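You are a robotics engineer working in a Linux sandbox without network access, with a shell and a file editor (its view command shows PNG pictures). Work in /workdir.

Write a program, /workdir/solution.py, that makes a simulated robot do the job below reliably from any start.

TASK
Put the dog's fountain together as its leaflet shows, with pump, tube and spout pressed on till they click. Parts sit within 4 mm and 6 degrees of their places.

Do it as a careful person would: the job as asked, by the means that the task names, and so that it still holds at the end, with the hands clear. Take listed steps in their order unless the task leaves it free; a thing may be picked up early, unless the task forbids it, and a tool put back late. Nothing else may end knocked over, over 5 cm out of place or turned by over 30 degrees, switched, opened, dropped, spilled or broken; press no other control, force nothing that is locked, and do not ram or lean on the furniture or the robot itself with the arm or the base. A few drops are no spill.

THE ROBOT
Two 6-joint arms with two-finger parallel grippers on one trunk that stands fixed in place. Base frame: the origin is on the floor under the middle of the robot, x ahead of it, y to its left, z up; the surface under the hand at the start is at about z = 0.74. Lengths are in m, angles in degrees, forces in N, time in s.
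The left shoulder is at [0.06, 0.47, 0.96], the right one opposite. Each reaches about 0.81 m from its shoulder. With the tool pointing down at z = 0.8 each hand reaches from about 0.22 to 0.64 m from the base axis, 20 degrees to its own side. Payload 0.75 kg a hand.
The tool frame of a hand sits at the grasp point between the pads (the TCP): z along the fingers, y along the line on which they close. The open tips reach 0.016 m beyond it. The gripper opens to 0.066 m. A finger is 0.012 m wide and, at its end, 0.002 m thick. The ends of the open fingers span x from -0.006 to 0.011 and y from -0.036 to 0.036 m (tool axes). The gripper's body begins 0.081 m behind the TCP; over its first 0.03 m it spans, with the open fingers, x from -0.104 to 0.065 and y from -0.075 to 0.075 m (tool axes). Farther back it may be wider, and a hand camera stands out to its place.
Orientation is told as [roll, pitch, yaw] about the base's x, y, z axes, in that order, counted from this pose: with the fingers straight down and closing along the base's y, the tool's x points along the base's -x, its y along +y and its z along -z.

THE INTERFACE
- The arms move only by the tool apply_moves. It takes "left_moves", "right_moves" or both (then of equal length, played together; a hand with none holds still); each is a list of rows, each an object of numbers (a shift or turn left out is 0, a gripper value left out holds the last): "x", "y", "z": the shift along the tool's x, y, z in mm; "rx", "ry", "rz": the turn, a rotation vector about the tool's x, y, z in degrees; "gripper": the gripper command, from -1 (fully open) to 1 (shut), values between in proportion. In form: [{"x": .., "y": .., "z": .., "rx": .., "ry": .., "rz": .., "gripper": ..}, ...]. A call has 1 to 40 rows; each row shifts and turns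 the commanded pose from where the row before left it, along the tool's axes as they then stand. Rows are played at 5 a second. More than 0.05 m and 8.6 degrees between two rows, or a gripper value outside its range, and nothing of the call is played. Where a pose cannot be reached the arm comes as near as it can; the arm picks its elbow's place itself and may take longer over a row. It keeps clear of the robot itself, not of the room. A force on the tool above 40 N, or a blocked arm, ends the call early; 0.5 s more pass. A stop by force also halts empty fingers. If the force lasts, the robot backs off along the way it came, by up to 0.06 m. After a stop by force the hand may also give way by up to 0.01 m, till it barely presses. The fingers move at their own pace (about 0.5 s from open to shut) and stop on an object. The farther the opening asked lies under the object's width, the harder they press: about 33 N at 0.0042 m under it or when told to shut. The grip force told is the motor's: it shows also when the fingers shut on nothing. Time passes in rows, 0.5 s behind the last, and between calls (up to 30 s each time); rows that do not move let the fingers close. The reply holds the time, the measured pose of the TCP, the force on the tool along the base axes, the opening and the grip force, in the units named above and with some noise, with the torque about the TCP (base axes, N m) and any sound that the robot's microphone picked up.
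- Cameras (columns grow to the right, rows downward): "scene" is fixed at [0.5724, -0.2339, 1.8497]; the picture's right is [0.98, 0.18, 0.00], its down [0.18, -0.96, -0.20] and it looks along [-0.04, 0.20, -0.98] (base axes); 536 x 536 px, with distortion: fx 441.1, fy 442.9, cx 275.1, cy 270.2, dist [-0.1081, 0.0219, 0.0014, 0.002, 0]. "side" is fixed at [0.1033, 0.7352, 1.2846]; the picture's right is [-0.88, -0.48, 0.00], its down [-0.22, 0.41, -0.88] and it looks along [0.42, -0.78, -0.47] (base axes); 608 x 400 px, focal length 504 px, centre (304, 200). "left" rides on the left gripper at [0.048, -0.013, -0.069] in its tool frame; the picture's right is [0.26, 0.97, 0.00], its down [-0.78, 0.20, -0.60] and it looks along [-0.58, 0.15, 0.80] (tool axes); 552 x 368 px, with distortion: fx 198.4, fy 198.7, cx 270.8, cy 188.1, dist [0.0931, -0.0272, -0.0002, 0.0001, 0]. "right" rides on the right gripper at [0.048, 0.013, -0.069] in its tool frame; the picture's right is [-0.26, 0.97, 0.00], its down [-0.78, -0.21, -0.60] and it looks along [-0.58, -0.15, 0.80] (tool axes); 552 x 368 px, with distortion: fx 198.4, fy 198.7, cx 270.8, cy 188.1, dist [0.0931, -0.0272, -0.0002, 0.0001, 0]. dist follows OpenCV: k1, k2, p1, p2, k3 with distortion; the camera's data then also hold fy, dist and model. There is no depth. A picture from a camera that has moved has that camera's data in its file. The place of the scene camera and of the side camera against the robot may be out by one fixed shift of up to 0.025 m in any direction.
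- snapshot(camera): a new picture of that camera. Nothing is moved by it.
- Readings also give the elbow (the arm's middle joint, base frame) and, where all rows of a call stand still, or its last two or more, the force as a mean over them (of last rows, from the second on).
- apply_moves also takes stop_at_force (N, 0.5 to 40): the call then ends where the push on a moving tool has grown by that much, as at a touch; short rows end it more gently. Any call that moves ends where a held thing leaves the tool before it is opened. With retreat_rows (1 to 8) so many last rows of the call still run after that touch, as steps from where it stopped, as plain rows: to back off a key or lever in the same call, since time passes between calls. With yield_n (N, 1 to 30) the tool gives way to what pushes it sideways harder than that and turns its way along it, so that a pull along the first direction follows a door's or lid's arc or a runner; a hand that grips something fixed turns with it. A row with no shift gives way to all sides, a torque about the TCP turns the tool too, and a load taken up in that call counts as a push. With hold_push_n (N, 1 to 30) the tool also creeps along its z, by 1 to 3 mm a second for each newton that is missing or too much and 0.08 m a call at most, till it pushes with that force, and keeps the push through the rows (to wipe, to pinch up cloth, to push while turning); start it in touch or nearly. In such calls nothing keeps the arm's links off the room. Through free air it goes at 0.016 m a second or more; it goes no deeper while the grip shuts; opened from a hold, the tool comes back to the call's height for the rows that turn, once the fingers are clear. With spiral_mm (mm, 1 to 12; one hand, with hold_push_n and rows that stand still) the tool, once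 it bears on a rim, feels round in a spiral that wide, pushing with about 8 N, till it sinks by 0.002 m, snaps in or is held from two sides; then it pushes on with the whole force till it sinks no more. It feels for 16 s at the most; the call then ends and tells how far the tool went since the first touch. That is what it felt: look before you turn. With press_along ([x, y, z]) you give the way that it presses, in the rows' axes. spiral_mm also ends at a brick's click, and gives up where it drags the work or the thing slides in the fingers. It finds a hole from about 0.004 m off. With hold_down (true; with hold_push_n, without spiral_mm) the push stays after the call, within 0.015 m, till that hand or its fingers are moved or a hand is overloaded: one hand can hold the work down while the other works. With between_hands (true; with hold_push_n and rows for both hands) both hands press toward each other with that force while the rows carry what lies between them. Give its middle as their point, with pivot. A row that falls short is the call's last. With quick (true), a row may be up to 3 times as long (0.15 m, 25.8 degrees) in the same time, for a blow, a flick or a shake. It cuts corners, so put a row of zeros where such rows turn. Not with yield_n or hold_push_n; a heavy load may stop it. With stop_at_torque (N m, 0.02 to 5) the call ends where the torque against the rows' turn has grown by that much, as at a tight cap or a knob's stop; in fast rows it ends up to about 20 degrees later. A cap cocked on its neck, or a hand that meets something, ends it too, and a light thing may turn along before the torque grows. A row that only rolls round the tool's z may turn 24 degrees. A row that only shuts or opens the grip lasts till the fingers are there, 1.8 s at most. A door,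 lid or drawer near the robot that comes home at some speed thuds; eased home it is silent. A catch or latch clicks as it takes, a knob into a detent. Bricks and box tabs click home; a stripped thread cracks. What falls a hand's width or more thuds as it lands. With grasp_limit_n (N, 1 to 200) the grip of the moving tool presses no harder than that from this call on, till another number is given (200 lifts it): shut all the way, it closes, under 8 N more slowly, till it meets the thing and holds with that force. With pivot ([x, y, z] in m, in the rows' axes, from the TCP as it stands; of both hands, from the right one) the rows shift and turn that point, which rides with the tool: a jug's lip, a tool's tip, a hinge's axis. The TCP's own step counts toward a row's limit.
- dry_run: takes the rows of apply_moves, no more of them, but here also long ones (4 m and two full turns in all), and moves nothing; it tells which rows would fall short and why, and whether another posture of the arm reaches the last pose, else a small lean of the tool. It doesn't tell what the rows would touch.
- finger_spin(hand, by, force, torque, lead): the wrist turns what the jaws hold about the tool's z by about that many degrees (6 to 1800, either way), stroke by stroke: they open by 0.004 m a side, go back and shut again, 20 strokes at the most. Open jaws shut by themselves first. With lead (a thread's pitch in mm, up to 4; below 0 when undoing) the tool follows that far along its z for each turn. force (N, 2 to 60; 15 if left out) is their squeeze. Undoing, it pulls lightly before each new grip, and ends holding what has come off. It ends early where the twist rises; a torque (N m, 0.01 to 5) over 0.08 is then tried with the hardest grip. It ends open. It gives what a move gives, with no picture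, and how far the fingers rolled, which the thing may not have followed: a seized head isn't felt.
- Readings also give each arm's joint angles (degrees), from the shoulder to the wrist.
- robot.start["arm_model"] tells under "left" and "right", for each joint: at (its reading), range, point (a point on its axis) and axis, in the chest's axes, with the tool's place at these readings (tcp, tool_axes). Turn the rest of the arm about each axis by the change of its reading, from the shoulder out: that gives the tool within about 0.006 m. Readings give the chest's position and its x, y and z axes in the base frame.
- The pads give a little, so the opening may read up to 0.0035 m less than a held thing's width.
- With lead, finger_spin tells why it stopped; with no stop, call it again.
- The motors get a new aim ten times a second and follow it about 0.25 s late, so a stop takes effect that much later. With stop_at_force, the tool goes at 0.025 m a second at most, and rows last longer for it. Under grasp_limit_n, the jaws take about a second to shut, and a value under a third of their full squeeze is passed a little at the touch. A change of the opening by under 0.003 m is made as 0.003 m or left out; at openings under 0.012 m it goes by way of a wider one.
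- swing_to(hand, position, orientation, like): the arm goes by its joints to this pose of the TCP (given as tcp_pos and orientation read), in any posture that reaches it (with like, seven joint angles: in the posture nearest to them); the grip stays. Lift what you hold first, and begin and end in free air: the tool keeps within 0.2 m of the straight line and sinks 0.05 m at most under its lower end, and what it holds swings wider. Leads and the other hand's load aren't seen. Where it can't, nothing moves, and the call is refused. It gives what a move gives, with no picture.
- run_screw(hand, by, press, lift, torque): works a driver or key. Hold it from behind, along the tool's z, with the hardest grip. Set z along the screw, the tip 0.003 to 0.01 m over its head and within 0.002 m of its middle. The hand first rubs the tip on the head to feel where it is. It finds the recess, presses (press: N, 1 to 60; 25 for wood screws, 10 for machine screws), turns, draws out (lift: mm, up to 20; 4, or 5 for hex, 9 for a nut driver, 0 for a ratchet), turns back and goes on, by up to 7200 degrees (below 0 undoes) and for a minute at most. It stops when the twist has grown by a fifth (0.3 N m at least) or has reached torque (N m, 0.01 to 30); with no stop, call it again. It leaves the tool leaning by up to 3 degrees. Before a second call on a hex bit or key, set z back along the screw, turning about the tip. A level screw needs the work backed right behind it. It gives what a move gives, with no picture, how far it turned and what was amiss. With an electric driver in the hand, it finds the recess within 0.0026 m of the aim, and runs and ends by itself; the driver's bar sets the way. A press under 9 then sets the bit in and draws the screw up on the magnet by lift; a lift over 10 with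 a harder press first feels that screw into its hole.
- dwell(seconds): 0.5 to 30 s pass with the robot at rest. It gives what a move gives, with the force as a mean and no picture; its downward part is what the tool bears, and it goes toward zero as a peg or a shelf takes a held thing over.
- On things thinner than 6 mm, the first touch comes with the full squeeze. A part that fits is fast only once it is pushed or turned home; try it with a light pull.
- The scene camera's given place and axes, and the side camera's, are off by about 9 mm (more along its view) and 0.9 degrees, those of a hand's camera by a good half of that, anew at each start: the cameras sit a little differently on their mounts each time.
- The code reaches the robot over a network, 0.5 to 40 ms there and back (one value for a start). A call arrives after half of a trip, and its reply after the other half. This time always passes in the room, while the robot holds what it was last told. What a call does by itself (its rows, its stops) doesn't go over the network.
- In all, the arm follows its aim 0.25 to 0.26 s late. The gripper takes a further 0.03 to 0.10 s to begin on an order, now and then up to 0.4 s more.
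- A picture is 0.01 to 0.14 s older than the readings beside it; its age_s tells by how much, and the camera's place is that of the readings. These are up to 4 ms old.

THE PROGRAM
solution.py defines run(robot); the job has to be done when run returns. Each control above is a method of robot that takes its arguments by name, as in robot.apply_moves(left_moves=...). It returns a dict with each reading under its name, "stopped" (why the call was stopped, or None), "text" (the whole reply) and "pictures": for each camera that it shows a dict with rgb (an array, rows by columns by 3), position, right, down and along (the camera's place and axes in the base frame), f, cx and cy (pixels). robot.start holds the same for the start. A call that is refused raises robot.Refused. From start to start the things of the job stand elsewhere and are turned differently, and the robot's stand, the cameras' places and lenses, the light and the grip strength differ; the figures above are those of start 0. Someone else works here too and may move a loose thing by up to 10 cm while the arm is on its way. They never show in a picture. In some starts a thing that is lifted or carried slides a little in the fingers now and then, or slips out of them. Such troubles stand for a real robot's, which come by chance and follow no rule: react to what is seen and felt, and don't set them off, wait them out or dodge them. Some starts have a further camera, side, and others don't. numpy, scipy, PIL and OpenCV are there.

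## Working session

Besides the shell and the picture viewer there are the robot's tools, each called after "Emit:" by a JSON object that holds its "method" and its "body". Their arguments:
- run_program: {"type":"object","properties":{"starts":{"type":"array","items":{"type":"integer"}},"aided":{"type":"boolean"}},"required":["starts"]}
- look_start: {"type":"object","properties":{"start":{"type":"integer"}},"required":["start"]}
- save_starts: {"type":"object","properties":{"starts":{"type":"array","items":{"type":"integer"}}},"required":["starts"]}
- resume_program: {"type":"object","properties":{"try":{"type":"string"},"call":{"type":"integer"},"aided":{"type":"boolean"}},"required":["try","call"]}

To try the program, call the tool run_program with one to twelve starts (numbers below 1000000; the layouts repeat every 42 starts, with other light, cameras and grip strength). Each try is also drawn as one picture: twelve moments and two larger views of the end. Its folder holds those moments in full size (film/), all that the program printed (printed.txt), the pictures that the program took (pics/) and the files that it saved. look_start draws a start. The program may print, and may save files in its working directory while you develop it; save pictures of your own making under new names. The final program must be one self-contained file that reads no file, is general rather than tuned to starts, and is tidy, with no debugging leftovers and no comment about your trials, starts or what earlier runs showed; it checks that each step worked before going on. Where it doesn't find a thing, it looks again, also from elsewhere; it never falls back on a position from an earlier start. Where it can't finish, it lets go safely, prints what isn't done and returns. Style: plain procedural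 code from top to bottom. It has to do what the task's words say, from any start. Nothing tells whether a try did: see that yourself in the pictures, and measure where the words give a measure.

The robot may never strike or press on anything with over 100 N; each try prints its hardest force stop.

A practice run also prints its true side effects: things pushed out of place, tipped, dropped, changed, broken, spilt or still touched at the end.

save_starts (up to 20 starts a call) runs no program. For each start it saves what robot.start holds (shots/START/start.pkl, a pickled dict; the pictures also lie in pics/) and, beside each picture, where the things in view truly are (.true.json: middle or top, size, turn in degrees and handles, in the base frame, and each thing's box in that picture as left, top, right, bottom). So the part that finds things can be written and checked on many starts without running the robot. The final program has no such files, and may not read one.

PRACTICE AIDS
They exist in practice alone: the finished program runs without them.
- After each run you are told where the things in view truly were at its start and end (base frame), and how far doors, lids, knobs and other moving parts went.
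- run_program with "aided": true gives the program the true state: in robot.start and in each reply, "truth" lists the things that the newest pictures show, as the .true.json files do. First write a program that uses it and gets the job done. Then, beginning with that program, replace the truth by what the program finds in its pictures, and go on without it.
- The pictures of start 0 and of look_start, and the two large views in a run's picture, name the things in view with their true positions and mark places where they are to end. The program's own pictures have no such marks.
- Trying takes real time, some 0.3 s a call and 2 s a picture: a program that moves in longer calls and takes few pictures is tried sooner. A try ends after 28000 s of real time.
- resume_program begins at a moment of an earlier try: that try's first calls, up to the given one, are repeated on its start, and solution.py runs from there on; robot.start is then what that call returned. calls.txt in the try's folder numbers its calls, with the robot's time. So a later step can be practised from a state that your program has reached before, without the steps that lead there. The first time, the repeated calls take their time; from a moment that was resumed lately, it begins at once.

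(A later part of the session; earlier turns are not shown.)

```bash
cd /workdir/runs/062_start231/pics; python3 - <<'E'
import cv2, numpy as np
names=['158_right','162_right','179_right','182_right','214_right','216_right','218_right','249_right','251_right','253_right','274_right','276_right']
ims=[]
for n in names:
    im=cv2.imread(n+'.png'); 
    im=np.clip((im/255.)**0.7*255,0,255).astype(np.uint8)
    cv2.putText(im,n,(5,20),0,0.7,(0,255,255),2); ims.append(im)
m=np.vstack([np.hstack(ims[i:i+3]) for i in range(0,12,3)])
cv2.imwrite('/workdir/work/r231.png',m); print(m.shape)
E
cd /workdir; sed -n 1488,1508p solution.py; cat work/dbg.py; cat work/stub.py
```

```text
(1472, 1656, 3)
        if plan := plan_move(name, source, spots, slack):
            return plan
    return None


def plan_stroke(hand):
    """Poses of the shut fingers that draw the high side of a wedged ring outward from within, or None."""
    ring = place_of("ring")
    frame = pose_of(place_of("pump")[:3, 3], about_z(np.arctan2(-ring[1, 2], -ring[0, 2])))
    edge = apply(inverse(frame) @ ring, 0.0215 * unit(ring[2, :3] * [1, 1, 0]) + [0, 0, 0.022]) / MM
    over_nipple = [(x, 0, 43 + (11 - x) / 3) for x in np.arange(11, edge[0] - 11, -4)[::-1]]
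    way = apply(frame, MM * np.array(over_nipple + [(11.5, 0, 36), (15, 0, 35), (18.5, 0, 34.5), (22, 0, 34), (22, 0, 34)]))
    tools = np.array([pose_of(way[-1], frame[:3, :3] @ about_y(aside * DEG) @ hand_axes(heading * DEG, lean * DEG))
                      for heading in (-100, -90, -80, 80, 90, 100) for lean in range(-30, 31, 5) for aside in range(-20, 21, 10)])
    tools = tools @ pose_of(-FINGERTIPS)
    places = {name: place_of(name) for name in world.parts if name not in ("ring", "pump")}
    costs = pose_costs(hand, tools, 0, places) + (tools[:, :3, 2] @ frame[:3, 0] / 0.2) ** 2
    return [shifted(tools[np.argmin(costs)], point - way[-1]) for point in way] if np.isfinite(costs.min()) else None


def basin_costs(places, yaw, names):
# dev wrapper: logs and records everything; never part of the final program
import lib
from lib import *
import functools, traceback
G=lib.__dict__
LOG=open('log.txt','w'); S=SimpleNamespace(n=0,shots=[],truth=None,depth=0,t=0,cur=None)
def out(*a): print(f'{S.n:4d}','  '*S.depth+' '.join(str(x) for x in a),file=LOG,flush=True)
class Proxy:
    def __init__(s,r): s.r=r; s.start=r.start; s.Refused=r.Refused
    def __getattr__(s,k):
        f=getattr(s.r,k)
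        def g(**kw):
            o=f(**kw); S.n+=1; S.t=o.get('time_s',S.t)
            if o.get('stopped'):
                S.truth=o.get('truth'); out('!!',o['stopped'][:70],'w',o.get('left_gripper_width'),o.get('right_gripper_width'),f't={S.t}',*[tr(n) for n,s in W.parts.items() if s.base in HANDS])
            for l in o['text'].splitlines():
                if l.startswith('heard'): out('**',l)
            S.truth=o.get('truth')
            for h in HANDS:
                if h+'_wrist_force' in o: W.arms[h].force=np.array(o.get(h+'_mean force',o[h+'_wrist_force']))
            if k=='snapshot':
                S.truth=o.get('truth'); c=kw['camera']
                S.cur=dict(n=S.n,cam=c,pic=o['pictures'][c],truth=S.truth,fits=[]); S.shots.append(S.cur)
            return o
        return g
def wrapf(name,pre=None,post=None,nest=True):
    f=G[name]
    def g(*a,**k):
        if pre: out(name,pre(*a,**k))
        S.depth+=nest
        try: r=f(*a,**k)
        finally: S.depth-=nest
        if post: 
            t=post(r,*a,**k)
            if t is not None: out(name,t)
        return r
    G[name]=g
def lean_of(g): return np.arctan2(-g[2,0],-g[2,2])/DEG
def mm(v): return np.round(np.array(v)*1000,1)
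def tr(name):
    if not S.truth: return ''
    B=[t for t in S.truth if 'basin' in t['name']]; r=''
    for t in S.truth:
        if true_pose(t)[0]==kind_of(name):
            if B and name!='basin' and np.hypot(*(np.array(t['centre'])-B[0]['centre'])[:2])<.09:
                d=about_z(-B[0]['yaw']*DEG)[:2,:2]@(np.array(t['centre'])-B[0]['centre'])[:2]
                r+=f" T{mm(d)} z{(t['foot_top_z'][0]-.75)*1000:.0f} t{t['tilt']:.0f}"+(f" y{wrap(t['yaw']-B[0]['yaw'],180):.0f}" if name in('tray','plate') else '')
            elif name in W.parts and np.hypot(*(np.array(t['centre'])-place_of(name)[:3,3])[:2])<.05: r+=f" T{mm(t['centre'])} t{t['tilt']:.0f}"
    return r
def p_sight(r,view,name,*a):
    if r: S.cur['fits'].append((name,r.pose,r.share,r.matched,r.surprise,shown_edges(view,name,r.pose)))
def p_look(r,hand,*wanted,**k):
    S.cur.update(q={h:W.arms[h].q.copy() for h in HANDS},w={h:W.arms[h].width for h in HANDS},tag=' '.join(wanted),mount=mount(hand),places={n:place_of(n) for n in W.parts},eye=tool_pose(hand)@mount(hand))
    t=f'#{len(S.shots)-1} {hand[0]} {"ok" if r else "MISSING"} '
    for name,pose,sh,m,su,_ in S.cur['fits']:
        if name in wanted or su>25:
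            t+=f' {name[:4]}:{sh:.2f}/{m:.0f}/{su:.0f}'
            if name in wanted and name in W.parts: t+=str(mm((S.cur['eye']@pose)[:3,3]-place_of(name)[:3,3]))
        else: t+=' '+name[:2]
    for n in wanted:
        if n in W.parts and W.parts[n].base=='basin': t+=f' | off{mm(W.parts[n].pose[:3,3])} t{tilt_of(W.parts[n].pose)/DEG:.1f}'
        if n in W.parts and W.parts[n].base in HANDS: t+=f' | in{mm(apply(inverse(W.parts[n].pose),PINCH))} t{tilt_of(place_of(n))/DEG:.1f}'
        t+=tr(n)
    return t
def miss(hand,goal,point): return mm(apply(tool_pose(hand),point)-apply(goal,point))
wrapf('sight',post=p_sight,nest=False)
_sm=G['sight_moved']
def sm(v,n):
    k=len(S.cur['fits']); s0=resting_stay(n); r=_sm(v,n); F=S.cur['fits'][k:]
    if r and resting_stay(n) is not s0 and F and F[0][4]<25: out('switch',n,f'{F[0][2]:.2f}->{r.share:.2f}')
    S.cur['fits'][k:]=[f for f in F if r and f[1] is r.pose] or F[:1]
    return r
G['sight_moved']=sm
pass; wrapf('look',post=p_look,nest=False)
wrapf('find',post=lambda r,v,n,h=(): f'{n} {v.camera} '+(f'{r.share:.2f} {mm(place_of(n)[:3,3])} t{tilt_of(place_of(n))/DEG:.0f}'+tr(n) if r else 'NONE') if W.done or len(S.shots)>1 or not r else None)
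wrapf('advance',pre=lambda n:f'{n} t={S.t:.0f} cpu={time.process_time():.0f}')
wrapf('pick_up',pre=lambda h,n,g:f'{h} {n} lean {lean_of(g):.0f} at {mm(place_of(n)[:3,3])}',post=lambda r,h,n,g:f'w={W.arms[h].width*1000:.1f}')
wrapf('set_down',pre=lambda h,n,s=():f'{h} {n} {s and mm(s[0][:3,3])}')
wrapf('shift_basin',pre=lambda p:f'{p.hand} {mm(place_of("basin")[:2,3])} -> {mm(p.target[:2,3])} r{gap_between(p.target,place_of("basin"))[1]/DEG:.0f}',post=lambda r,p:f'missed by {np.array(gap_between(p.target,place_of("basin")))/[MM,DEG]}')
wrapf('insert',pre=lambda h,n,s:f'{h} {n} d={distance_from(h,place_of("basin")[:3,3]):.3f}')
wrapf('settle',post=lambda r,h,g,p,*a:None if r and len(a)<3 and np.abs(miss(h,g,p)).max()<2 else f'{r} {miss(h,g,p)} yaw {yaw_of(tool_pose(h)@inverse(g))/DEG:.1f} ang {gap_between(g,tool_pose(h))[1]/DEG:.1f}'+(tr(held_by(h)) if held_by(h) else ''))
wrapf('rock_in',pre=lambda h,g,f,z:f'{z*1000:.1f}'+tr(held_by(h)))
wrapf('sweep',pre=lambda n,v:n); wrapf('regroup',pre=lambda:[round(W.arms[h].width*1000,1) for h in HANDS])
wrapf('look_for_wedge',post=lambda r,h:f'>> wedge {tilt_of(place_of("ring"))/DEG:.0f}'+tr('ring') if r else 'no'+tr('ring'))
wrapf('sink',post=lambda r,h,g,p,f:None if f>0 and r<f+.002 else f'{miss(h,g,p)} F{W.arms[h].force}')
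wrapf('press_home',post=lambda r,h,n,s,c:f'{r} {miss(h,aim(n,s),W.parts[n].pose[:3,3])} F{W.arms[h].force} cmd {S.force}')
_bd=G['bear_down']; S.force=0
def bd(h,g,p,f): S.force=f; return _bd(h,g,p,f)
G['bear_down']=bd
_sj=G['set_jaws']
def sj(h,w,**k):
    _sj(h,w,**k)
    if held_by(h)=='ring' and w>0: out('jaws',round(W.arms[h].width*1000,1),tr('ring'))
G['set_jaws']=sj
S.plays=[]; S.wanted=None
_play=G['play']
def play_(h,commands,rest=0):
    a=W.arms[h]; f=sys._getframe(1); rec=dict(n=S.n,h=h,q0=a.q.copy(),c0=a.command.copy(),cs=np.array(commands),by=f.f_code.co_name,up=f.f_back.f_code.co_name,load=held_by(h),t0=S.t,trim=a.trim.copy(),fw=a.forward.copy())
    if rec['by']=='nudge': rec.update(wanted=f.f_locals['wanted'].copy(),lift=f.f_locals['lift'],free=f.f_locals['free'],miss=f.f_locals['miss'].copy())
    try: return _play(h,commands,rest)
    finally: rec.update(q1=a.q.copy(),F=np.array(getattr(a,'force',0)),t1=S.t); S.plays.append(rec)
G['play']=play_
def checkpoint():
    pickle.dump({k:v for k,v in vars(W).items() if k not in('robot','view','spins')},open(f'ck_{S.n}.pkl','wb'))
_adv=G['advance']
def adv(n): checkpoint(); return _adv(n)
G['advance']=adv
_tk=G['take_readings']
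def _print(*a): out('>>',*a); print(*a)
G['print']=_print
def run(robot):
    t0=time.time()
    try:
        if os.path.exists('/workdir/work/hook.py'): exec(open('/workdir/work/hook.py').read(),globals())
        if robot.start.get('time_s',1)>0:
            f=open('/workdir/work/resume.txt').read().strip(); vars(W).update(pickle.load(open('/workdir/runs/'+f,'rb'))); S.n=int(f.split('_')[-1][:-4]); W.robot=Proxy(robot); W.spins=cycle((0,110,-110,55,-55)); G['build']()
        else: G['run'](Proxy(robot))
    except StopAsyncIteration: out('>> practice ends early')
    except Exception: out(traceback.format_exc()); raise
    finally:
        out(f'end t={S.t:.0f} real={time.time()-t0:.0f} cpu={time.process_time():.0f}'); pickle.dump(S.shots,open('data.pkl','wb')); pickle.dump(S.plays,open('plays.pkl','wb'))
import sys; sys.path.insert(0,'/workdir/work')
from dbg import run
```

View /workdir/work/r231.png

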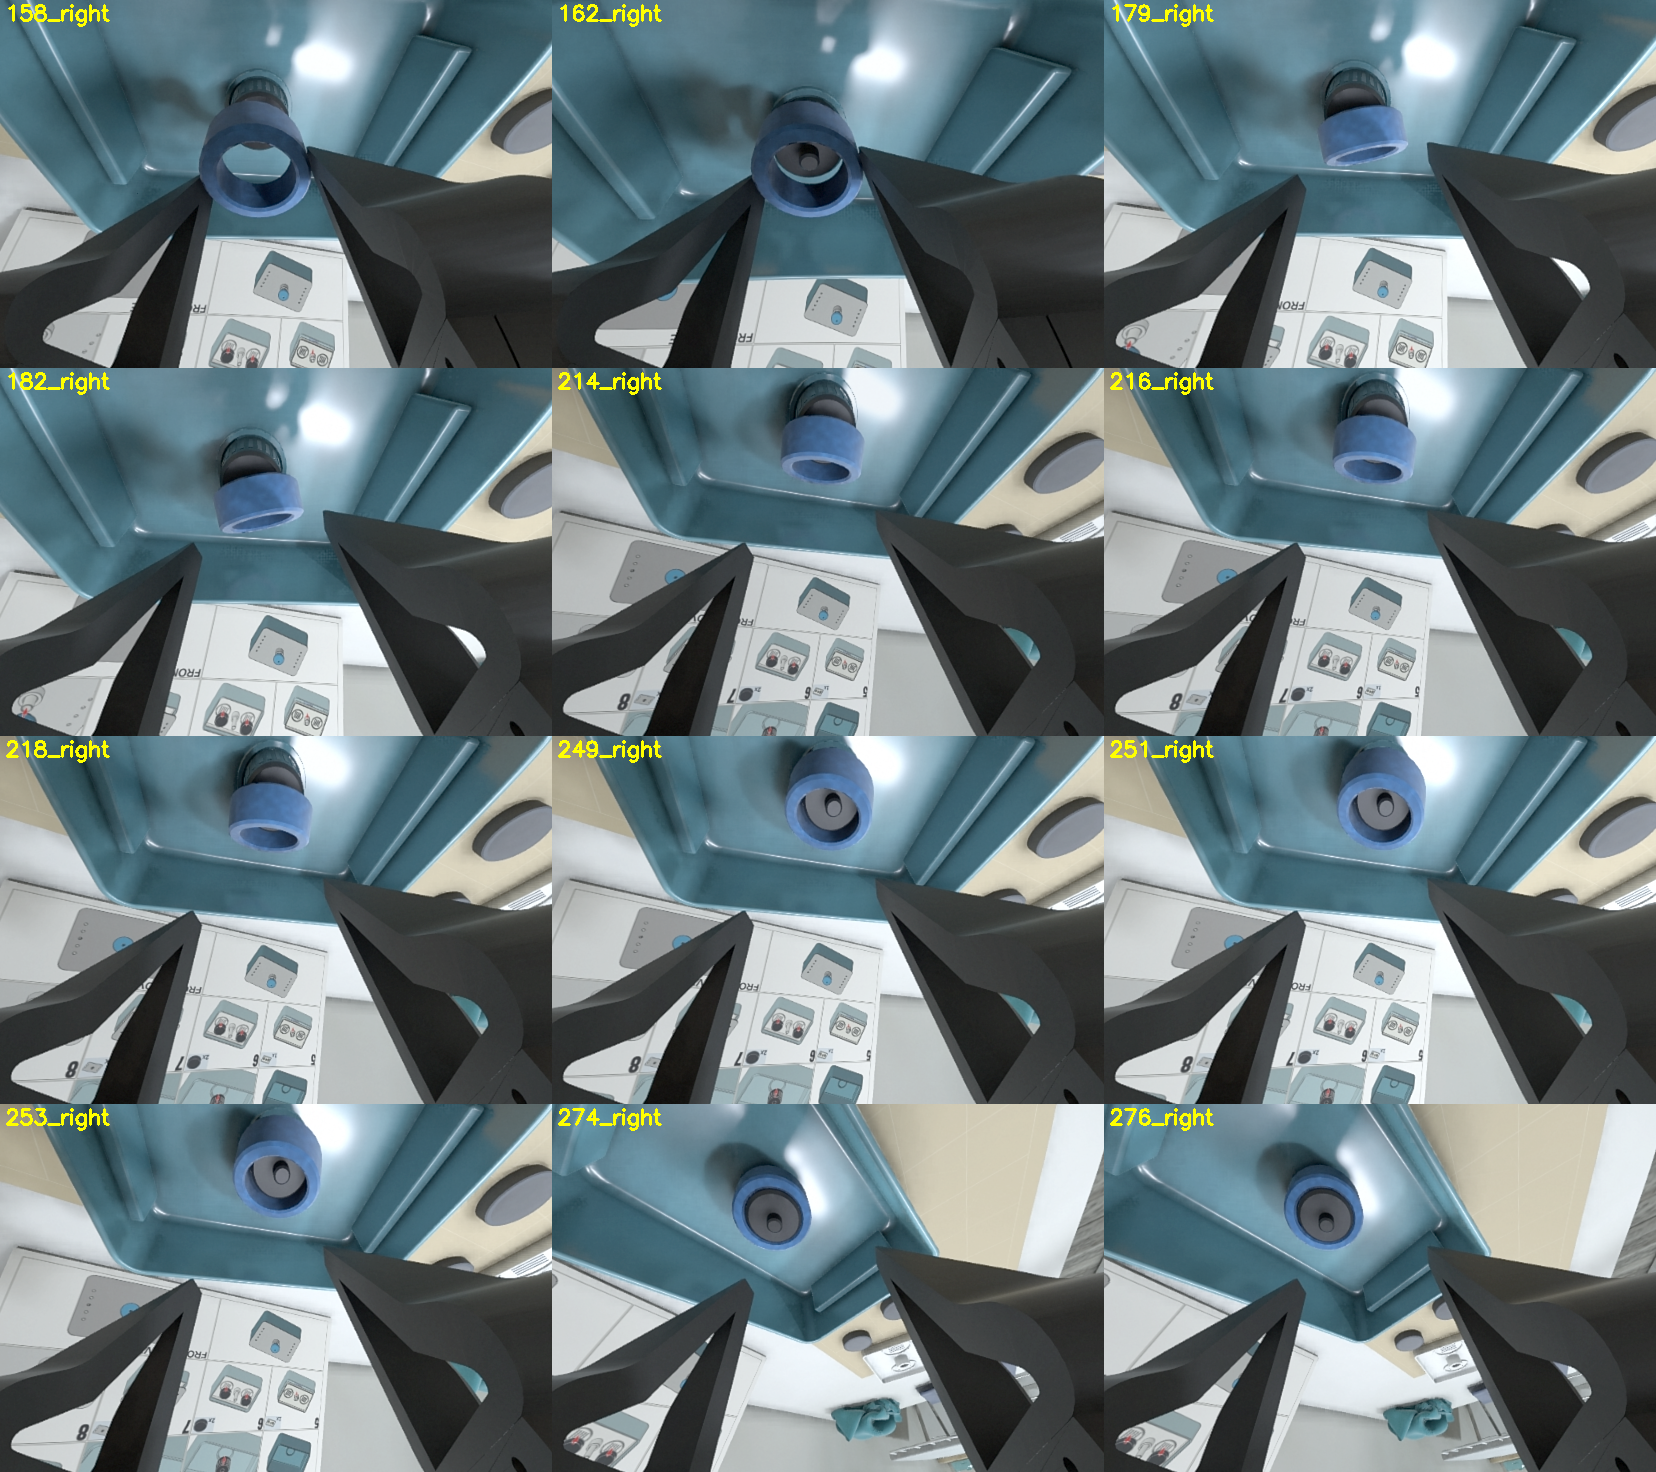

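Emit:
{"method": "run_program", "body": {"starts": [234,235,236,237,238,239,240,241,242,243,244,245], "aided": false}}

```text
start 234: the program ran to its end; ended at 640 s after 545 calls; force stops 0; side effects: none; picture: runs/063_start234/film.png
truly, at the start (base frame, m): fountain basin middle [0.526, 0.002, 0.787], turned -92.0 degrees; foam ring middle [0.312, -0.136, 0.761], turned 180.0 degrees; filter tray middle [0.619, 0.269, 0.762], turned -106.0 degrees; carbon filter middle [0.409, 0.29, 0.757], turned -78.0 degrees; carbon filter middle [0.403, 0.193, 0.757], turned -62.0 degrees; drinking plate middle [0.575, -0.316, 0.762], turned -41.0 degrees; water pump middle [0.406, 0.106, 0.77], turned 153.0 degrees; riser tube middle [0.378, -0.078, 0.788], turned -92.0 degrees; spout cap middle [0.408, -0.208, 0.763], turned -179.0 degrees; beige work board middle [0.481, 0.003, 0.749], turned -92.0 degrees
truly, at the end (base frame, m): fountain basin middle [0.445, 0.014, 0.787], turned -72.0 degrees; foam ring middle [0.444, 0.014, 0.772], turned 164.0 degrees; filter tray middle [0.446, 0.013, 0.808], turned -72.0 degrees; carbon filter middle [0.429, 0.067, 0.807], turned -111.0 degrees; carbon filter middle [0.464, -0.041, 0.807], turned -73.0 degrees; drinking plate middle [0.446, 0.014, 0.83], turned -72.0 degrees; water pump middle [0.445, 0.014, 0.776], turned -109.0 degrees; riser tube middle [0.445, 0.014, 0.824], turned -51.0 degrees; spout cap middle [0.445, 0.014, 0.864], turned -170.0 degrees
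Trouble: the first filter is not where it was.
The fountain is put together.

start 235: the program ran to its end; ended at 557 s after 454 calls; force stops 0; side effects: none; picture: runs/063_start235/film.png
truly, at the start (base frame, m): fountain basin middle [0.604, -0.083, 0.787], turned 172.0 degrees; foam ring middle [0.379, -0.078, 0.761], turned -100.0 degrees; filter tray middle [0.569, 0.296, 0.762], turned -147.0 degrees; carbon filter middle [0.378, 0.347, 0.757], turned -15.0 degrees; carbon filter middle [0.523, 0.083, 0.757], turned -136.0 degrees; drinking plate middle [0.581, -0.364, 0.762], turned 154.0 degrees; water pump middle [0.407, 0.111, 0.77], turned -82.0 degrees; riser tube middle [0.377, -0.14, 0.788], turned -88.0 degrees; spout cap middle [0.354, -0.327, 0.763], turned -178.0 degrees; beige work board middle [0.474, -0.051, 0.749], turned -88.0 degrees
truly, at the end (base frame, m): fountain basin middle [0.425, 0.011, 0.787], turned 133.0 degrees; foam ring middle [0.425, 0.011, 0.772], turned -146.0 degrees; filter tray middle [0.425, 0.009, 0.808], turned 134.0 degrees; carbon filter middle [0.387, 0.05, 0.807], turned -39.0 degrees; carbon filter middle [0.464, -0.032, 0.807], turned -60.0 degrees; drinking plate middle [0.426, 0.012, 0.83], turned 133.0 degrees; water pump middle [0.425, 0.011, 0.776], turned 166.0 degrees; riser tube middle [0.425, 0.011, 0.824], turned -131.0 degrees; spout cap middle [0.425, 0.011, 0.864], turned -135.0 degrees; folded blue shorts middle [0.462, 0.695, 0.764], turned -89.0 degrees; folded grey shorts middle [0.454, 0.692, 0.748], turned -91.0 degrees
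The fountain is put together.

start 236: the program ran to its end; ended at 704 s after 590 calls; force stops 0; side effects: none; picture: runs/063_start236/film.png
truly, at the start (base frame, m): fountain basin middle [0.547, -0.051, 0.787], turned 1.0 degrees; foam ring middle [0.391, 0.027, 0.761], turned 75.0 degrees; filter tray middle [0.567, 0.271, 0.762], turned -27.0 degrees; carbon filter middle [0.385, 0.318, 0.757], turned -68.0 degrees; carbon filter middle [0.493, 0.125, 0.757], turned -95.0 degrees; drinking plate middle [0.588, -0.293, 0.762], turned -43.0 degrees; water pump middle [0.411, 0.112, 0.77], turned -34.0 degrees; riser tube middle [0.382, -0.117, 0.788], turned -90.0 degrees; spout cap middle [0.346, -0.182, 0.763], turned -59.0 degrees; beige work board middle [0.483, -0.033, 0.749], turned -90.0 degrees
truly, at the end (base frame, m): fountain basin middle [0.358, 0.016, 0.787], turned -17.0 degrees; foam ring middle [0.358, 0.016, 0.772], turned -1.0 degrees; filter tray middle [0.358, 0.015, 0.808], turned -17.0 degrees; carbon filter middle [0.412, -0.002, 0.807], turned -102.0 degrees; carbon filter middle [0.305, 0.03, 0.807], turned -141.0 degrees; drinking plate middle [0.358, 0.017, 0.83], turned -17.0 degrees; water pump middle [0.358, 0.016, 0.776], turned -17.0 degrees; riser tube middle [0.358, 0.016, 0.824], turned -99.0 degrees; spout cap middle [0.358, 0.016, 0.864], turned -45.0 degrees; folded blue shorts middle [0.462, 0.695, 0.764], turned -89.0 degrees; folded grey shorts middle [0.454, 0.692, 0.748], turned -91.0 degrees
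The fountain is put together.

start 237: the program ran to its end; ended at 537 s after 455 calls; force stops 0; side effects: none; picture: runs/063_start237/film.png
truly, at the start (base frame, m): fountain basin middle [0.587, -0.099, 0.787], turned 5.0 degrees; foam ring middle [0.425, -0.27, 0.761], turned 152.0 degrees; filter tray middle [0.608, 0.119, 0.762], turned 12.0 degrees; carbon filter middle [0.579, 0.288, 0.757], turned 56.0 degrees; carbon filter middle [0.423, 0.171, 0.757], turned 68.0 degrees; drinking plate middle [0.566, -0.331, 0.762], turned -93.0 degrees; water pump middle [0.463, 0.306, 0.77], turned -176.0 degrees; riser tube middle [0.402, -0.151, 0.788], turned -93.0 degrees; spout cap middle [0.377, -0.359, 0.763], turned -115.0 degrees; beige work board middle [0.506, -0.072, 0.749], turned -93.0 degrees
truly, at the end (base frame, m): fountain basin middle [0.378, -0.017, 0.787], turned -27.0 degrees; foam ring middle [0.379, -0.016, 0.772], turned 162.0 degrees; filter tray middle [0.378, -0.018, 0.808], turned -27.0 degrees; carbon filter middle [0.428, -0.044, 0.807], turned 19.0 degrees; carbon filter middle [0.329, 0.007, 0.807], turned 51.0 degrees; drinking plate middle [0.377, -0.017, 0.83], turned -27.0 degrees; water pump middle [0.378, -0.017, 0.776], turned 151.0 degrees; riser tube middle [0.378, -0.017, 0.824], turned -102.0 degrees; spout cap middle [0.378, -0.017, 0.864], turned -81.0 degrees; folded blue shorts middle [0.462, 0.645, 0.764], turned -89.0 degrees; folded grey shorts middle [0.454, 0.642, 0.748], turned -91.0 degrees
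The fountain is put together.

start 238: the program ran to its end; ended at 702 s after 585 calls; force stops 0; side effects: none; picture: runs/063_start238/film.png
truly, at the start (base frame, m): fountain basin middle [0.559, -0.016, 0.787], turned -3.0 degrees; foam ring middle [0.344, -0.281, 0.761], turned 35.0 degrees; filter tray middle [0.566, 0.3, 0.762], turned 96.0 degrees; carbon filter middle [0.377, 0.323, 0.757], turned -14.0 degrees; carbon filter middle [0.364, 0.14, 0.757], turned 163.0 degrees; drinking plate middle [0.593, -0.266, 0.762], turned 16.0 degrees; water pump middle [0.396, 0.061, 0.77], turned -40.0 degrees; riser tube middle [0.379, -0.132, 0.788], turned -90.0 degrees; spout cap middle [0.404, -0.191, 0.763], turned 54.0 degrees; beige work board middle [0.479, -0.046, 0.749], turned -90.0 degrees
truly, at the end (base frame, m): fountain basin middle [0.376, -0.001, 0.787], turned 10.0 degrees; foam ring middle [0.376, -0.002, 0.772], turned 66.0 degrees; filter tray middle [0.377, -0.001, 0.808], turned 10.0 degrees; carbon filter middle [0.322, -0.012, 0.807], turned -36.0 degrees; carbon filter middle [0.432, 0.01, 0.807], turned -179.0 degrees; drinking plate middle [0.376, -0.003, 0.83], turned 10.0 degrees; water pump middle [0.376, -0.001, 0.776], turned -51.0 degrees; riser tube middle [0.376, -0.001, 0.824], turned -39.0 degrees; spout cap middle [0.376, -0.001, 0.864], turned 74.0 degrees; folded blue shorts middle [0.462, 0.645, 0.764], turned -89.0 degrees; folded grey shorts middle [0.454, 0.642, 0.748], turned -91.0 degrees
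Trouble: the right arm stopped in row 1 (right hand): the held thing left the tool; the commanded pose is now the measured one.
Trouble: the tray is not where it was.
Trouble: the plate does not sit right.
The fountain is put together.

start 239: the program ran to its end; ended at 596 s after 511 calls; force stops 0; side effects: none; picture: runs/063_start239/film.png
truly, at the start (base frame, m): fountain basin middle [0.525, -0.06, 0.787], turned -166.0 degrees; foam ring middle [0.307, -0.044, 0.761], turned -93.0 degrees; filter tray middle [0.552, 0.206, 0.762], turned -141.0 degrees; carbon filter middle [0.375, 0.284, 0.757], turned -94.0 degrees; carbon filter middle [0.367, 0.184, 0.757], turned -94.0 degrees; drinking plate middle [0.526, -0.279, 0.762], turned -169.0 degrees; water pump middle [0.363, 0.089, 0.77], turned -115.0 degrees; riser tube middle [0.346, -0.11, 0.788], turned -94.0 degrees; spout cap middle [0.314, -0.182, 0.763], turned 47.0 degrees; beige work board middle [0.452, -0.033, 0.749], turned -94.0 degrees
truly, at the end (base frame, m): fountain basin middle [0.421, 0.01, 0.787], turned -141.0 degrees; foam ring middle [0.421, 0.009, 0.772], turned -122.0 degrees; filter tray middle [0.422, 0.008, 0.808], turned -141.0 degrees; carbon filter middle [0.379, -0.027, 0.807], turned -165.0 degrees; carbon filter middle [0.466, 0.043, 0.807], turned -145.0 degrees; drinking plate middle [0.422, 0.011, 0.83], turned -141.0 degrees; water pump middle [0.421, 0.01, 0.776], turned -126.0 degrees; riser tube middle [0.421, 0.01, 0.824], turned -87.0 degrees; spout cap middle [0.421, 0.01, 0.864], turned 55.0 degrees; folded blue shorts middle [0.412, 0.695, 0.764], turned -89.0 degrees; folded grey shorts middle [0.404, 0.692, 0.748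], turned -91.0 degrees
The fountain is put together.

start 240: the program ran to its end; ended at 599 s after 510 calls; force stops 0; side effects: none; picture: runs/063_start240/film.png
truly, at the start (base frame, m): fountain basin middle [0.597, 0.166, 0.787], turned -180.0 degrees; foam ring middle [0.302, 0.022, 0.761], turned 71.0 degrees; filter tray middle [0.584, 0.347, 0.762], turned 171.0 degrees; carbon filter middle [0.537, 0.524, 0.757], turned 33.0 degrees; carbon filter middle [0.364, 0.321, 0.757], turned -13.0 degrees; drinking plate middle [0.601, -0.1, 0.762], turned -106.0 degrees; water pump middle [0.357, 0.252, 0.77], turned -89.0 degrees; riser tube middle [0.361, 0.077, 0.788], turned -89.0 degrees; spout cap middle [0.307, -0.074, 0.763], turned -95.0 degrees; beige work board middle [0.459, 0.164, 0.749], turned -89.0 degrees
truly, at the end (base frame, m): fountain basin middle [0.552, 0.155, 0.787], turned -175.0 degrees; foam ring middle [0.552, 0.155, 0.772], turned 85.0 degrees; filter tray middle [0.553, 0.155, 0.808], turned -176.0 degrees; carbon filter middle [0.497, 0.151, 0.807], turned -11.0 degrees; carbon filter middle [0.609, 0.159, 0.807], turned -8.0 degrees; drinking plate middle [0.554, 0.154, 0.83], turned 5.0 degrees; water pump middle [0.552, 0.155, 0.776], turned -96.0 degrees; riser tube middle [0.552, 0.155, 0.824], turned -72.0 degrees; spout cap middle [0.552, 0.155, 0.864], turned -61.0 degrees; folded blue shorts middle [0.462, 0.845, 0.764], turned -89.0 degrees; folded grey shorts middle [0.454, 0.842, 0.748], turned -91.0 degrees
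The fountain is put together.

start 241: the program ran to its end; ended at 674 s after 547 calls; force stops 0; side effects: none; picture: runs/063_start241/film.png
truly, at the start (base frame, m): fountain basin middle [0.541, -0.056, 0.787], turned 160.0 degrees; foam ring middle [0.323, -0.044, 0.761], turned 147.0 degrees; filter tray middle [0.502, 0.298, 0.762], turned -127.0 degrees; carbon filter middle [0.322, 0.349, 0.757], turned -6.0 degrees; carbon filter middle [0.34, 0.175, 0.757], turned 7.0 degrees; drinking plate middle [0.545, -0.362, 0.762], turned 177.0 degrees; water pump middle [0.421, 0.089, 0.77], turned 20.0 degrees; riser tube middle [0.309, -0.144, 0.788], turned -91.0 degrees; spout cap middle [0.261, -0.336, 0.763], turned 120.0 degrees; beige work board middle [0.41, -0.06, 0.749], turned -91.0 degrees
truly, at the end (base frame, m): fountain basin middle [0.373, 0.019, 0.787], turned 167.0 degrees; foam ring middle [0.373, 0.019, 0.772], turned 141.0 degrees; filter tray middle [0.373, 0.019, 0.808], turned 167.0 degrees; carbon filter middle [0.428, 0.005, 0.807], turned -29.0 degrees; carbon filter middle [0.319, 0.031, 0.807], turned -6.0 degrees; drinking plate middle [0.373, 0.019, 0.83], turned 167.0 degrees; water pump middle [0.373, 0.019, 0.776], turned -39.0 degrees; riser tube middle [0.373, 0.019, 0.824], turned -119.0 degrees; spout cap middle [0.373, 0.019, 0.864], turned -131.0 degrees; folded blue shorts middle [0.412, 0.695, 0.764], turned -89.0 degrees; folded grey shorts middle [0.404, 0.692, 0.748], turned -91.0 degrees
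The fountain is put together.

start 242: the program ran to its end; ended at 1908 s after 1348 calls; force stops 0; side effects: none; picture: runs/063_start242/film.png
truly, at the start (base frame, m): fountain basin middle [0.628, -0.116, 0.787], turned 79.0 degrees; foam ring middle [0.356, -0.227, 0.761], turned -85.0 degrees; filter tray middle [0.593, 0.222, 0.762], turned -131.0 degrees; carbon filter middle [0.409, 0.218, 0.757], turned -178.0 degrees; carbon filter middle [0.381, 0.073, 0.757], turned -150.0 degrees; drinking plate middle [0.563, -0.425, 0.762], turned -55.0 degrees; water pump middle [0.453, 0.018, 0.77], turned -89.0 degrees; riser tube middle [0.413, -0.207, 0.788], turned -90.0 degrees; spout cap middle [0.329, -0.364, 0.758], turned 153.0 degrees; beige work board middle [0.513, -0.123, 0.749], turned -90.0 degrees
truly, at the end (base frame, m): fountain basin middle [0.48, -0.02, 0.787], turned 51.0 degrees; foam ring middle [0.481, -0.019, 0.772], turned -120.0 degrees; filter tray middle [0.481, -0.021, 0.808], turned -128.0 degrees; carbon filter middle [0.515, 0.022, 0.807], turned 146.0 degrees; carbon filter middle [0.446, -0.066, 0.807], turned -149.0 degrees; drinking plate middle [0.481, -0.019, 0.83], turned 51.0 degrees; water pump middle [0.48, -0.02, 0.776], turned -97.0 degrees; riser tube middle [0.48, -0.02, 0.824], turned -113.0 degrees; spout cap middle [0.329, -0.364, 0.758], turned 153.0 degrees; folded blue shorts middle [0.462, 0.645, 0.764], turned -89.0 degrees; folded grey shorts middle [0.454, 0.642, 0.748], turned -91.0 degrees
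Trouble: the ring has slipped in the fingers.
Trouble: the ring does not sit right.
Trouble: the fingers do not get down round the cap.
Trouble: the fingers do not get down round the cap.
Trouble: the cap is not in sight.
Trouble: the cap is not in sight.
Trouble: the cap is not in sight.
Trouble: the cap is not in sight.
Trouble: the cap is not in sight.
Trouble: the cap is not in sight.
Trouble: the cap is not in sight.
Trouble: the cap is not in sight.
Not fitted: cap.

start 243: the program ran to its end; ended at 637 s after 541 calls; force stops 0; side effects: none; picture: runs/063_start243/film.png
truly, at the start (base frame, m): fountain basin middle [0.551, 0.033, 0.787], turned -93.0 degrees; foam ring middle [0.537, -0.172, 0.761], turned -22.0 degrees; filter tray middle [0.575, 0.28, 0.762], turned 17.0 degrees; carbon filter middle [0.395, 0.312, 0.757], turned -46.0 degrees; carbon filter middle [0.394, 0.199, 0.757], turned 25.0 degrees; drinking plate middle [0.557, -0.363, 0.762], turned -162.0 degrees; water pump middle [0.406, 0.076, 0.77], turned -90.0 degrees; riser tube middle [0.407, -0.099, 0.788], turned -90.0 degrees; spout cap middle [0.349, -0.256, 0.763], turned 71.0 degrees; beige work board middle [0.507, -0.014, 0.749], turned -90.0 degrees
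truly, at the end (base frame, m): fountain basin middle [0.428, 0.045, 0.787], turned -73.0 degrees; foam ring middle [0.428, 0.045, 0.772], turned -95.0 degrees; filter tray middle [0.429, 0.045, 0.808], turned -73.0 degrees; carbon filter middle [0.413, 0.098, 0.807], turned -68.0 degrees; carbon filter middle [0.446, -0.008, 0.807], turned 2.0 degrees; drinking plate middle [0.43, 0.045, 0.83], turned -73.0 degrees; water pump middle [0.428, 0.045, 0.776], turned -125.0 degrees; riser tube middle [0.428, 0.045, 0.824], turned -46.0 degrees; spout cap middle [0.428, 0.045, 0.864], turned 108.0 degrees; folded blue shorts middle [0.462, 0.695, 0.764], turned -89.0 degrees; folded grey shorts middle [0.454, 0.692, 0.748], turned -91.0 degrees
The fountain is put together.

start 244: the program ran to its end; ended at 584 s after 488 calls; force stops 0; side effects: none; picture: runs/063_start244/film.png
truly, at the start (base frame, m): fountain basin middle [0.581, -0.176, 0.787], turned -66.0 degrees; foam ring middle [0.362, -0.043, 0.761], turned 163.0 degrees; filter tray middle [0.592, 0.254, 0.762], turned 65.0 degrees; carbon filter middle [0.453, 0.318, 0.757], turned 86.0 degrees; carbon filter middle [0.405, 0.235, 0.757], turned -68.0 degrees; drinking plate middle [0.531, -0.429, 0.762], turned -162.0 degrees; water pump middle [0.422, 0.058, 0.77], turned 7.0 degrees; riser tube middle [0.391, -0.143, 0.788], turned -96.0 degrees; spout cap middle [0.333, -0.186, 0.763], turned -96.0 degrees; beige work board middle [0.5, -0.069, 0.749], turned -96.0 degrees
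truly, at the end (base frame, m): fountain basin middle [0.401, 0.02, 0.787], turned -68.0 degrees; foam ring middle [0.402, 0.019, 0.772], turned 129.0 degrees; filter tray middle [0.403, 0.019, 0.808], turned 112.0 degrees; carbon filter middle [0.382, 0.071, 0.807], turned 58.0 degrees; carbon filter middle [0.424, -0.033, 0.807], turned -84.0 degrees; drinking plate middle [0.402, 0.02, 0.83], turned -68.0 degrees; water pump middle [0.401, 0.02, 0.776], turned 50.0 degrees; riser tube middle [0.401, 0.02, 0.824], turned -121.0 degrees; spout cap middle [0.401, 0.02, 0.864], turned -94.0 degrees; folded blue shorts middle [0.462, 0.645, 0.764], turned -89.0 degrees; folded grey shorts middle [0.454, 0.642, 0.748], turned -91.0 degrees
truly, parts that move: laundry light switch turns from -7 (shut) to 7 (open) degrees: 7 at the start, 7 to 7 on the way, 7 at the end
The fountain is put together.

start 245: the program ran to its end; ended at 661 s after 564 calls; force stops 0; side effects: none; picture: runs/063_start245/film.png
truly, at the start (base frame, m): fountain basin middle [0.579, -0.11, 0.787], turned 174.0 degrees; foam ring middle [0.312, -0.117, 0.761], turned 62.0 degrees; filter tray middle [0.589, 0.269, 0.762], turned 25.0 degrees; carbon filter middle [0.395, 0.327, 0.757], turned 76.0 degrees; carbon filter middle [0.432, 0.098, 0.757], turned 8.0 degrees; drinking plate middle [0.484, -0.409, 0.762], turned -52.0 degrees; water pump middle [0.585, 0.056, 0.77], turned -46.0 degrees; riser tube middle [0.37, -0.145, 0.788], turned -92.0 degrees; spout cap middle [0.347, -0.194, 0.763], turned -80.0 degrees; beige work board middle [0.472, -0.063, 0.749], turned -92.0 degrees
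truly, at the end (base frame, m): fountain basin middle [0.352, -0.03, 0.787], turned 176.0 degrees; foam ring middle [0.353, -0.03, 0.772], turned 75.0 degrees; filter tray middle [0.354, -0.032, 0.808], turned -4.0 degrees; carbon filter middle [0.298, -0.029, 0.807], turned 62.0 degrees; carbon filter middle [0.409, -0.036, 0.807], turned 25.0 degrees; drinking plate middle [0.353, -0.029, 0.83], turned -4.0 degrees; water pump middle [0.352, -0.03, 0.776], turned -90.0 degrees; riser tube middle [0.352, -0.03, 0.824], turned -95.0 degrees; spout cap middle [0.352, -0.03, 0.864], turned -64.0 degrees; folded blue shorts middle [0.462, 0.645, 0.764], turned -89.0 degrees; folded grey shorts middle [0.454, 0.642, 0.748], turned -91.0 degrees
truly, parts that move: laundry light switch turns from -7 (shut) to 7 (open) degrees: 7 at the start, 7 to 7 on the way, 7 at the end
The fountain is put together.
```

View /workdir/runs/063_start242/film.png

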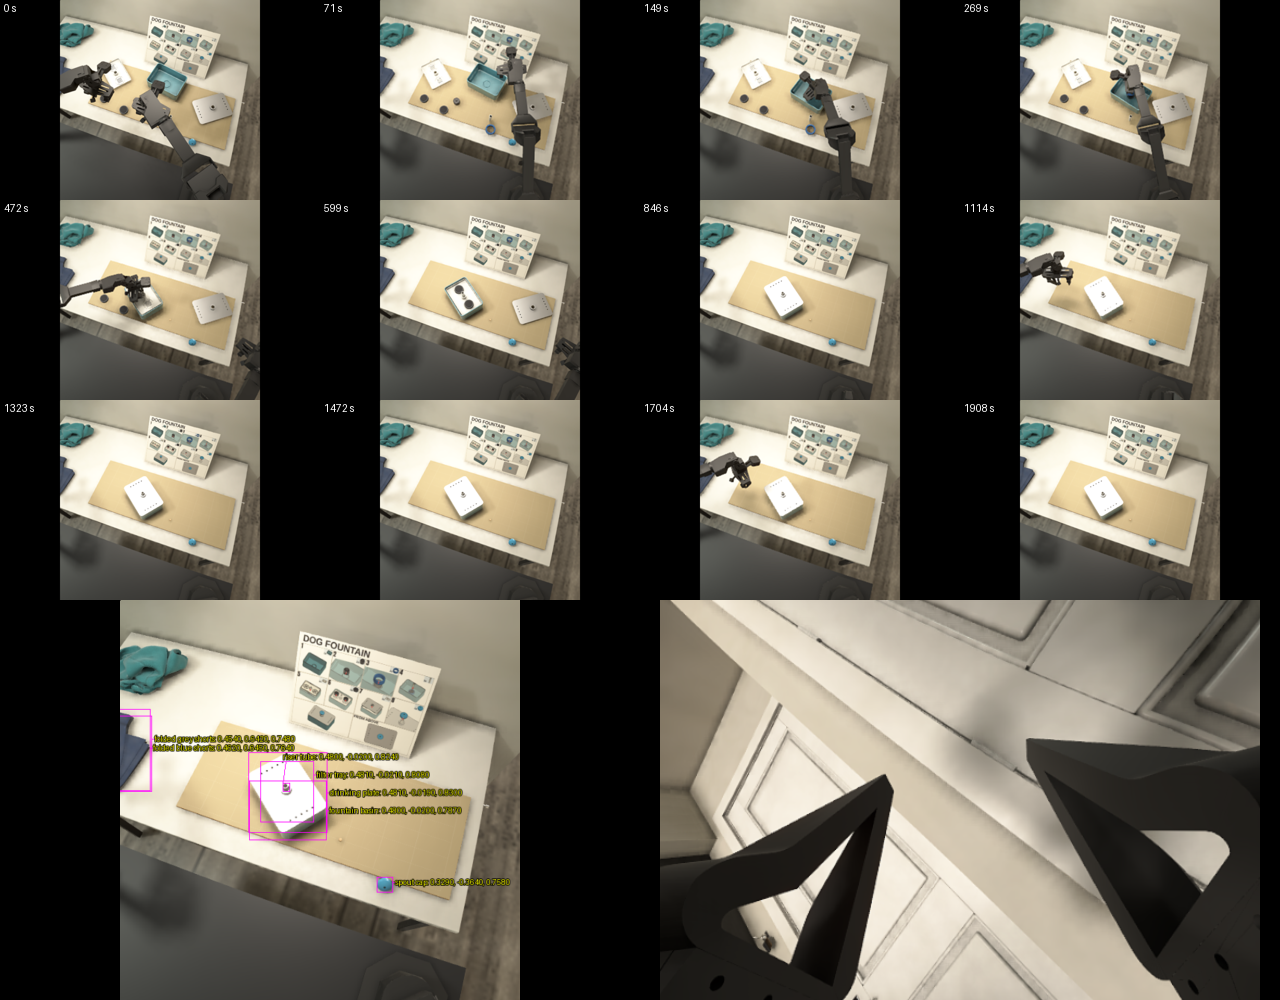

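```bash
cd /workdir/runs/063_start242; ls pics | grep png | tr '\n' ' '; echo; awk 'NR>480 && NR<700{printf "%s:%s:%s  ", $1,$2,substr($4,1,5)} NR>480 && NR<700 && NR%10==0{print ""}' calls.txt; ls /workdir/runs | grep -E "start(32|74|116|158|200|22|64|106|148|190|232)$"
```

```text
000_left.png 000_right.png 000_scene.png 000_side.png 007_scene.png 011_left.png 015_left.png 019_left.png 023_left.png 028_right.png 032_right.png 036_right.png 040_right.png 043_scene.png 047_right.png 050_right.png 054_right.png 059_left.png 062_scene.png 067_right.png 070_right.png 087_right.png 091_scene.png 097_right.png 1001_right.png 1005_right.png 100_right.png 1010_right.png 1015_right.png 1020_right.png 1025_right.png 1030_right.png 1035_right.png 1040_left.png 1046_left.png 1051_left.png 1056_left.png 1062_right.png 1067_right.png 1072_right.png 1077_right.png 1081_right.png 1087_right.png 1094_scene.png 1098_right.png 1102_right.png 1106_right.png 1110_right.png 1115_right.png 111_right.png 1120_right.png 1125_right.png 1130_right.png 1135_right.png 1139_right.png 1144_left.png 1149_left.png 1155_left.png 1160_left.png 1166_right.png 116_right.png 1171_right.png 1176_right.png 1181_right.png 1185_right.png 1190_right.png 1197_scene.png 119_right.png 1201_right.png 1206_right.png 1210_right.png 1215_right.png 1220_right.png 1225_right.png 1230_right.png 1235_right.png 1240_right.png 1244_right.png 1249_left.png 1254_left.png 1259_left.png 1265_left.png 1271_right.png 1276_right.png 1281_right.png 1286_right.png 1291_right.png 1296_right.png 1303_scene.png 1307_right.png 1311_right.png 1315_right.png 1319_right.png 1324_right.png 1329_right.png 1334_right.png 1339_right.png 1344_right.png 1348_right.png 1353_left.png 1358_left.png 1364_left.png 1369_left.png 1375_right.png 1380_right.png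 1385_right.png 1390_right.png 1394_right.png 1399_right.png 139_scene.png 144_right.png 148_right.png 161_right.png 168_scene.png 171_right.png 176_right.png 180_right.png 191_right.png 195_right.png 198_right.png 222_right.png 224_right.png 259_right.png 261_right.png 263_right.png 269_scene.png 272_right.png 275_right.png 278_right.png 282_right.png 285_right.png 288_right.png 290_right.png 292_right.png 295_right.png 298_scene.png 302_right.png 307_right.png 320_right.png 324_right.png 327_right.png 348_scene.png 353_right.png 357_right.png 373_right.png 377_scene.png 380_left.png 385_left.png 388_left.png 397_left.png 402_left.png 431_left.png 435_scene.png 440_left.png 446_left.png 458_left.png 462_left.png 465_left.png 485_left.png 489_scene.png 494_right.png 498_right.png 511_right.png 516_right.png 519_right.png 530_right.png 534_scene.png 537_right.png 542_right.png 546_right.png 554_right.png 560_right.png 578_right.png 581_scene.png 586_right.png 604_scene.png 607_right.png 612_right.png 622_scene.png 625_right.png 629_right.png 632_right.png 635_right.png 638_right.png 641_right.png 645_right.png 648_right.png 652_right.png 656_right.png 661_left.png 666_left.png 672_left.png 676_left.png 681_right.png 684_right.png 688_right.png 692_right.png 695_right.png 698_right.png 703_scene.png 706_right.png 709_right.png 712_right.png 715_right.png 719_right.png 722_right.png 726_right.png 730_right.png 734_right.png 738_right.png 743_left.png 747_left.png 752_left.png 758_left.png 764_right.png 769_right.png 773_right.png 777_right.png 781_right.png 786_right.png 792_scene.png 796_right.png 799_right.png 803_right.png 807_right.png 811_right.png 815_right.png 819_right.png 824_right.png 829_right.png 834_right.png 839_left.png 844_left.png 850_left.png 855_left.png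 860_right.png 864_right.png 868_right.png 873_right.png 877_right.png 883_right.png 890_scene.png 894_right.png 899_right.png 904_right.png 908_right.png 913_right.png 917_right.png 922_right.png 926_right.png 930_right.png 934_right.png 939_left.png 944_left.png 950_left.png 955_left.png 960_right.png 964_right.png 968_right.png 972_right.png 977_right.png 982_right.png 989_scene.png 993_right.png 997_right.png 
481:583.8:apply  482:584.8:apply  483:585.9:apply  484:586.8:apply  485:587.7:apply  486:589.5:apply  487:591.1:apply  488:592.1:dwell  489:592.1:snaps  490:593.5:apply  
491:597.5:apply  492:598.5:dwell  493:598.5:snaps  494:602.7:apply  495:603.7:dwell  496:603.7:snaps  497:605.0:apply  498:609.5:apply  499:611.0:apply  500:612.0:dwell  
501:612.0:snaps  502:613.5:apply  503:614.4:apply  504:615.4:dwell  505:615.4:snaps  506:616.7:apply  507:617.6:apply  508:618.5:apply  509:619.4:apply  510:621.0:apply  
511:622.9:apply  512:623.9:dwell  513:623.9:snaps  514:628.8:apply  515:629.5:apply  516:630.3:apply  517:631.3:dwell  518:631.4:snaps  519:633.1:apply  520:634.0:apply  
521:635.0:apply  522:635.9:apply  523:636.8:apply  524:637.7:apply  525:638.6:apply  526:639.4:apply  527:640.3:apply  528:641.2:apply  529:642.1:apply  530:643.1:apply  
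531:644.0:apply  532:644.9:apply  533:645.8:apply  534:647.5:apply  535:648.6:dwell  536:648.6:snaps  537:653.4:apply  538:654.5:dwell  539:654.5:snaps  540:656.5:apply  
541:658.6:apply  542:660.2:apply  543:661.2:dwell  544:661.2:snaps  545:663.5:apply  546:664.2:apply  547:665.1:apply  548:665.9:apply  549:667.2:apply  550:668.3:apply  
551:669.4:apply  552:670.5:apply  553:671.6:apply  554:672.8:apply  555:673.9:apply  556:675.0:apply  557:675.7:apply  558:677.5:apply  559:678.2:apply  560:678.9:apply  
561:679.9:dwell  562:680.0:snaps  563:680.8:apply  564:681.8:dwell  565:681.8:snaps  566:685.4:apply  567:686.2:apply  568:686.9:apply  569:687.9:dwell  570:687.9:snaps  
571:688.9:apply  572:689.6:apply  573:690.3:apply  574:691.1:apply  575:691.8:apply  576:692.5:apply  577:693.4:apply  578:697.6:apply  579:698.6:dwell  580:698.6:snaps  
581:699.8:apply  582:700.8:dwell  583:700.8:snaps  584:701.7:apply  585:702.4:apply  586:703.5:dwell  587:703.5:snaps  588:705.5:apply  589:706.5:dwell  590:706.5:snaps  
591:707.5:apply  592:708.5:dwell  593:708.5:snaps  594:710.3:apply  595:711.3:dwell  596:711.3:snaps  597:712.3:apply  598:713.3:dwell  599:713.3:snaps  600:714.3:apply  
601:715.0:apply  602:716.0:dwell  603:716.0:snaps  604:717.0:apply  605:718.0:dwell  606:718.0:snaps  607:719.0:apply  608:719.7:apply  609:720.7:dwell  610:720.8:snaps  
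611:725.6:apply  612:726.3:apply  613:727.3:dwell  614:727.3:snaps  615:731.0:apply  616:734.7:apply  617:735.7:dwell  618:735.7:snaps  619:746.1:apply  620:749.3:apply  
621:753.7:apply  622:754.7:dwell  623:754.7:snaps  624:772.9:apply  625:776.8:apply  626:784.7:apply  627:785.7:dwell  628:785.7:snaps  629:797.7:apply  630:803.6:apply  
631:804.6:dwell  632:804.6:snaps  633:824.9:apply  634:825.7:apply  635:826.8:dwell  636:826.8:snaps  637:827.7:apply  638:828.8:dwell  639:828.8:snaps  640:830.2:apply  
641:831.4:apply  642:832.4:dwell  643:832.4:snaps  644:834.4:apply  645:835.7:apply  646:836.7:dwell  647:836.7:snaps  648:838.6:apply  649:839.7:dwell  650:839.7:snaps  
651:841.2:apply  652:842.3:dwell  653:842.3:snaps  654:843.6:apply  655:844.3:apply  656:845.0:apply  657:846.0:dwell  658:846.1:snaps  659:847.2:apply  660:848.2:dwell  
661:848.3:snaps  662:849.2:apply  663:850.2:dwell  664:850.2:snaps  665:851.5:apply  666:852.5:dwell  667:852.5:snaps  668:853.5:apply  669:854.5:dwell  670:854.5:snaps  
671:855.5:apply  672:857.0:apply  673:858.0:dwell  674:858.0:snaps  675:860.6:apply  676:861.7:dwell  677:861.7:snaps  678:863.2:apply  679:865.9:apply  680:867.0:dwell  
681:867.0:snaps  682:869.6:apply  683:873.0:apply  684:874.0:dwell  685:874.0:snaps  686:875.6:apply  687:880.3:apply  688:881.3:dwell  689:881.4:snaps  690:883.0:apply  
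691:886.0:apply  692:887.0:dwell  693:887.0:snaps  694:889.5:apply  695:893.0:apply  696:894.1:dwell  697:894.1:snaps  698:905.7:apply  699:910.1:apply  023_start22
032_start22
033_start22
037_start22
045_start22
048_start64
056_start32
060_start200
062_start232
```

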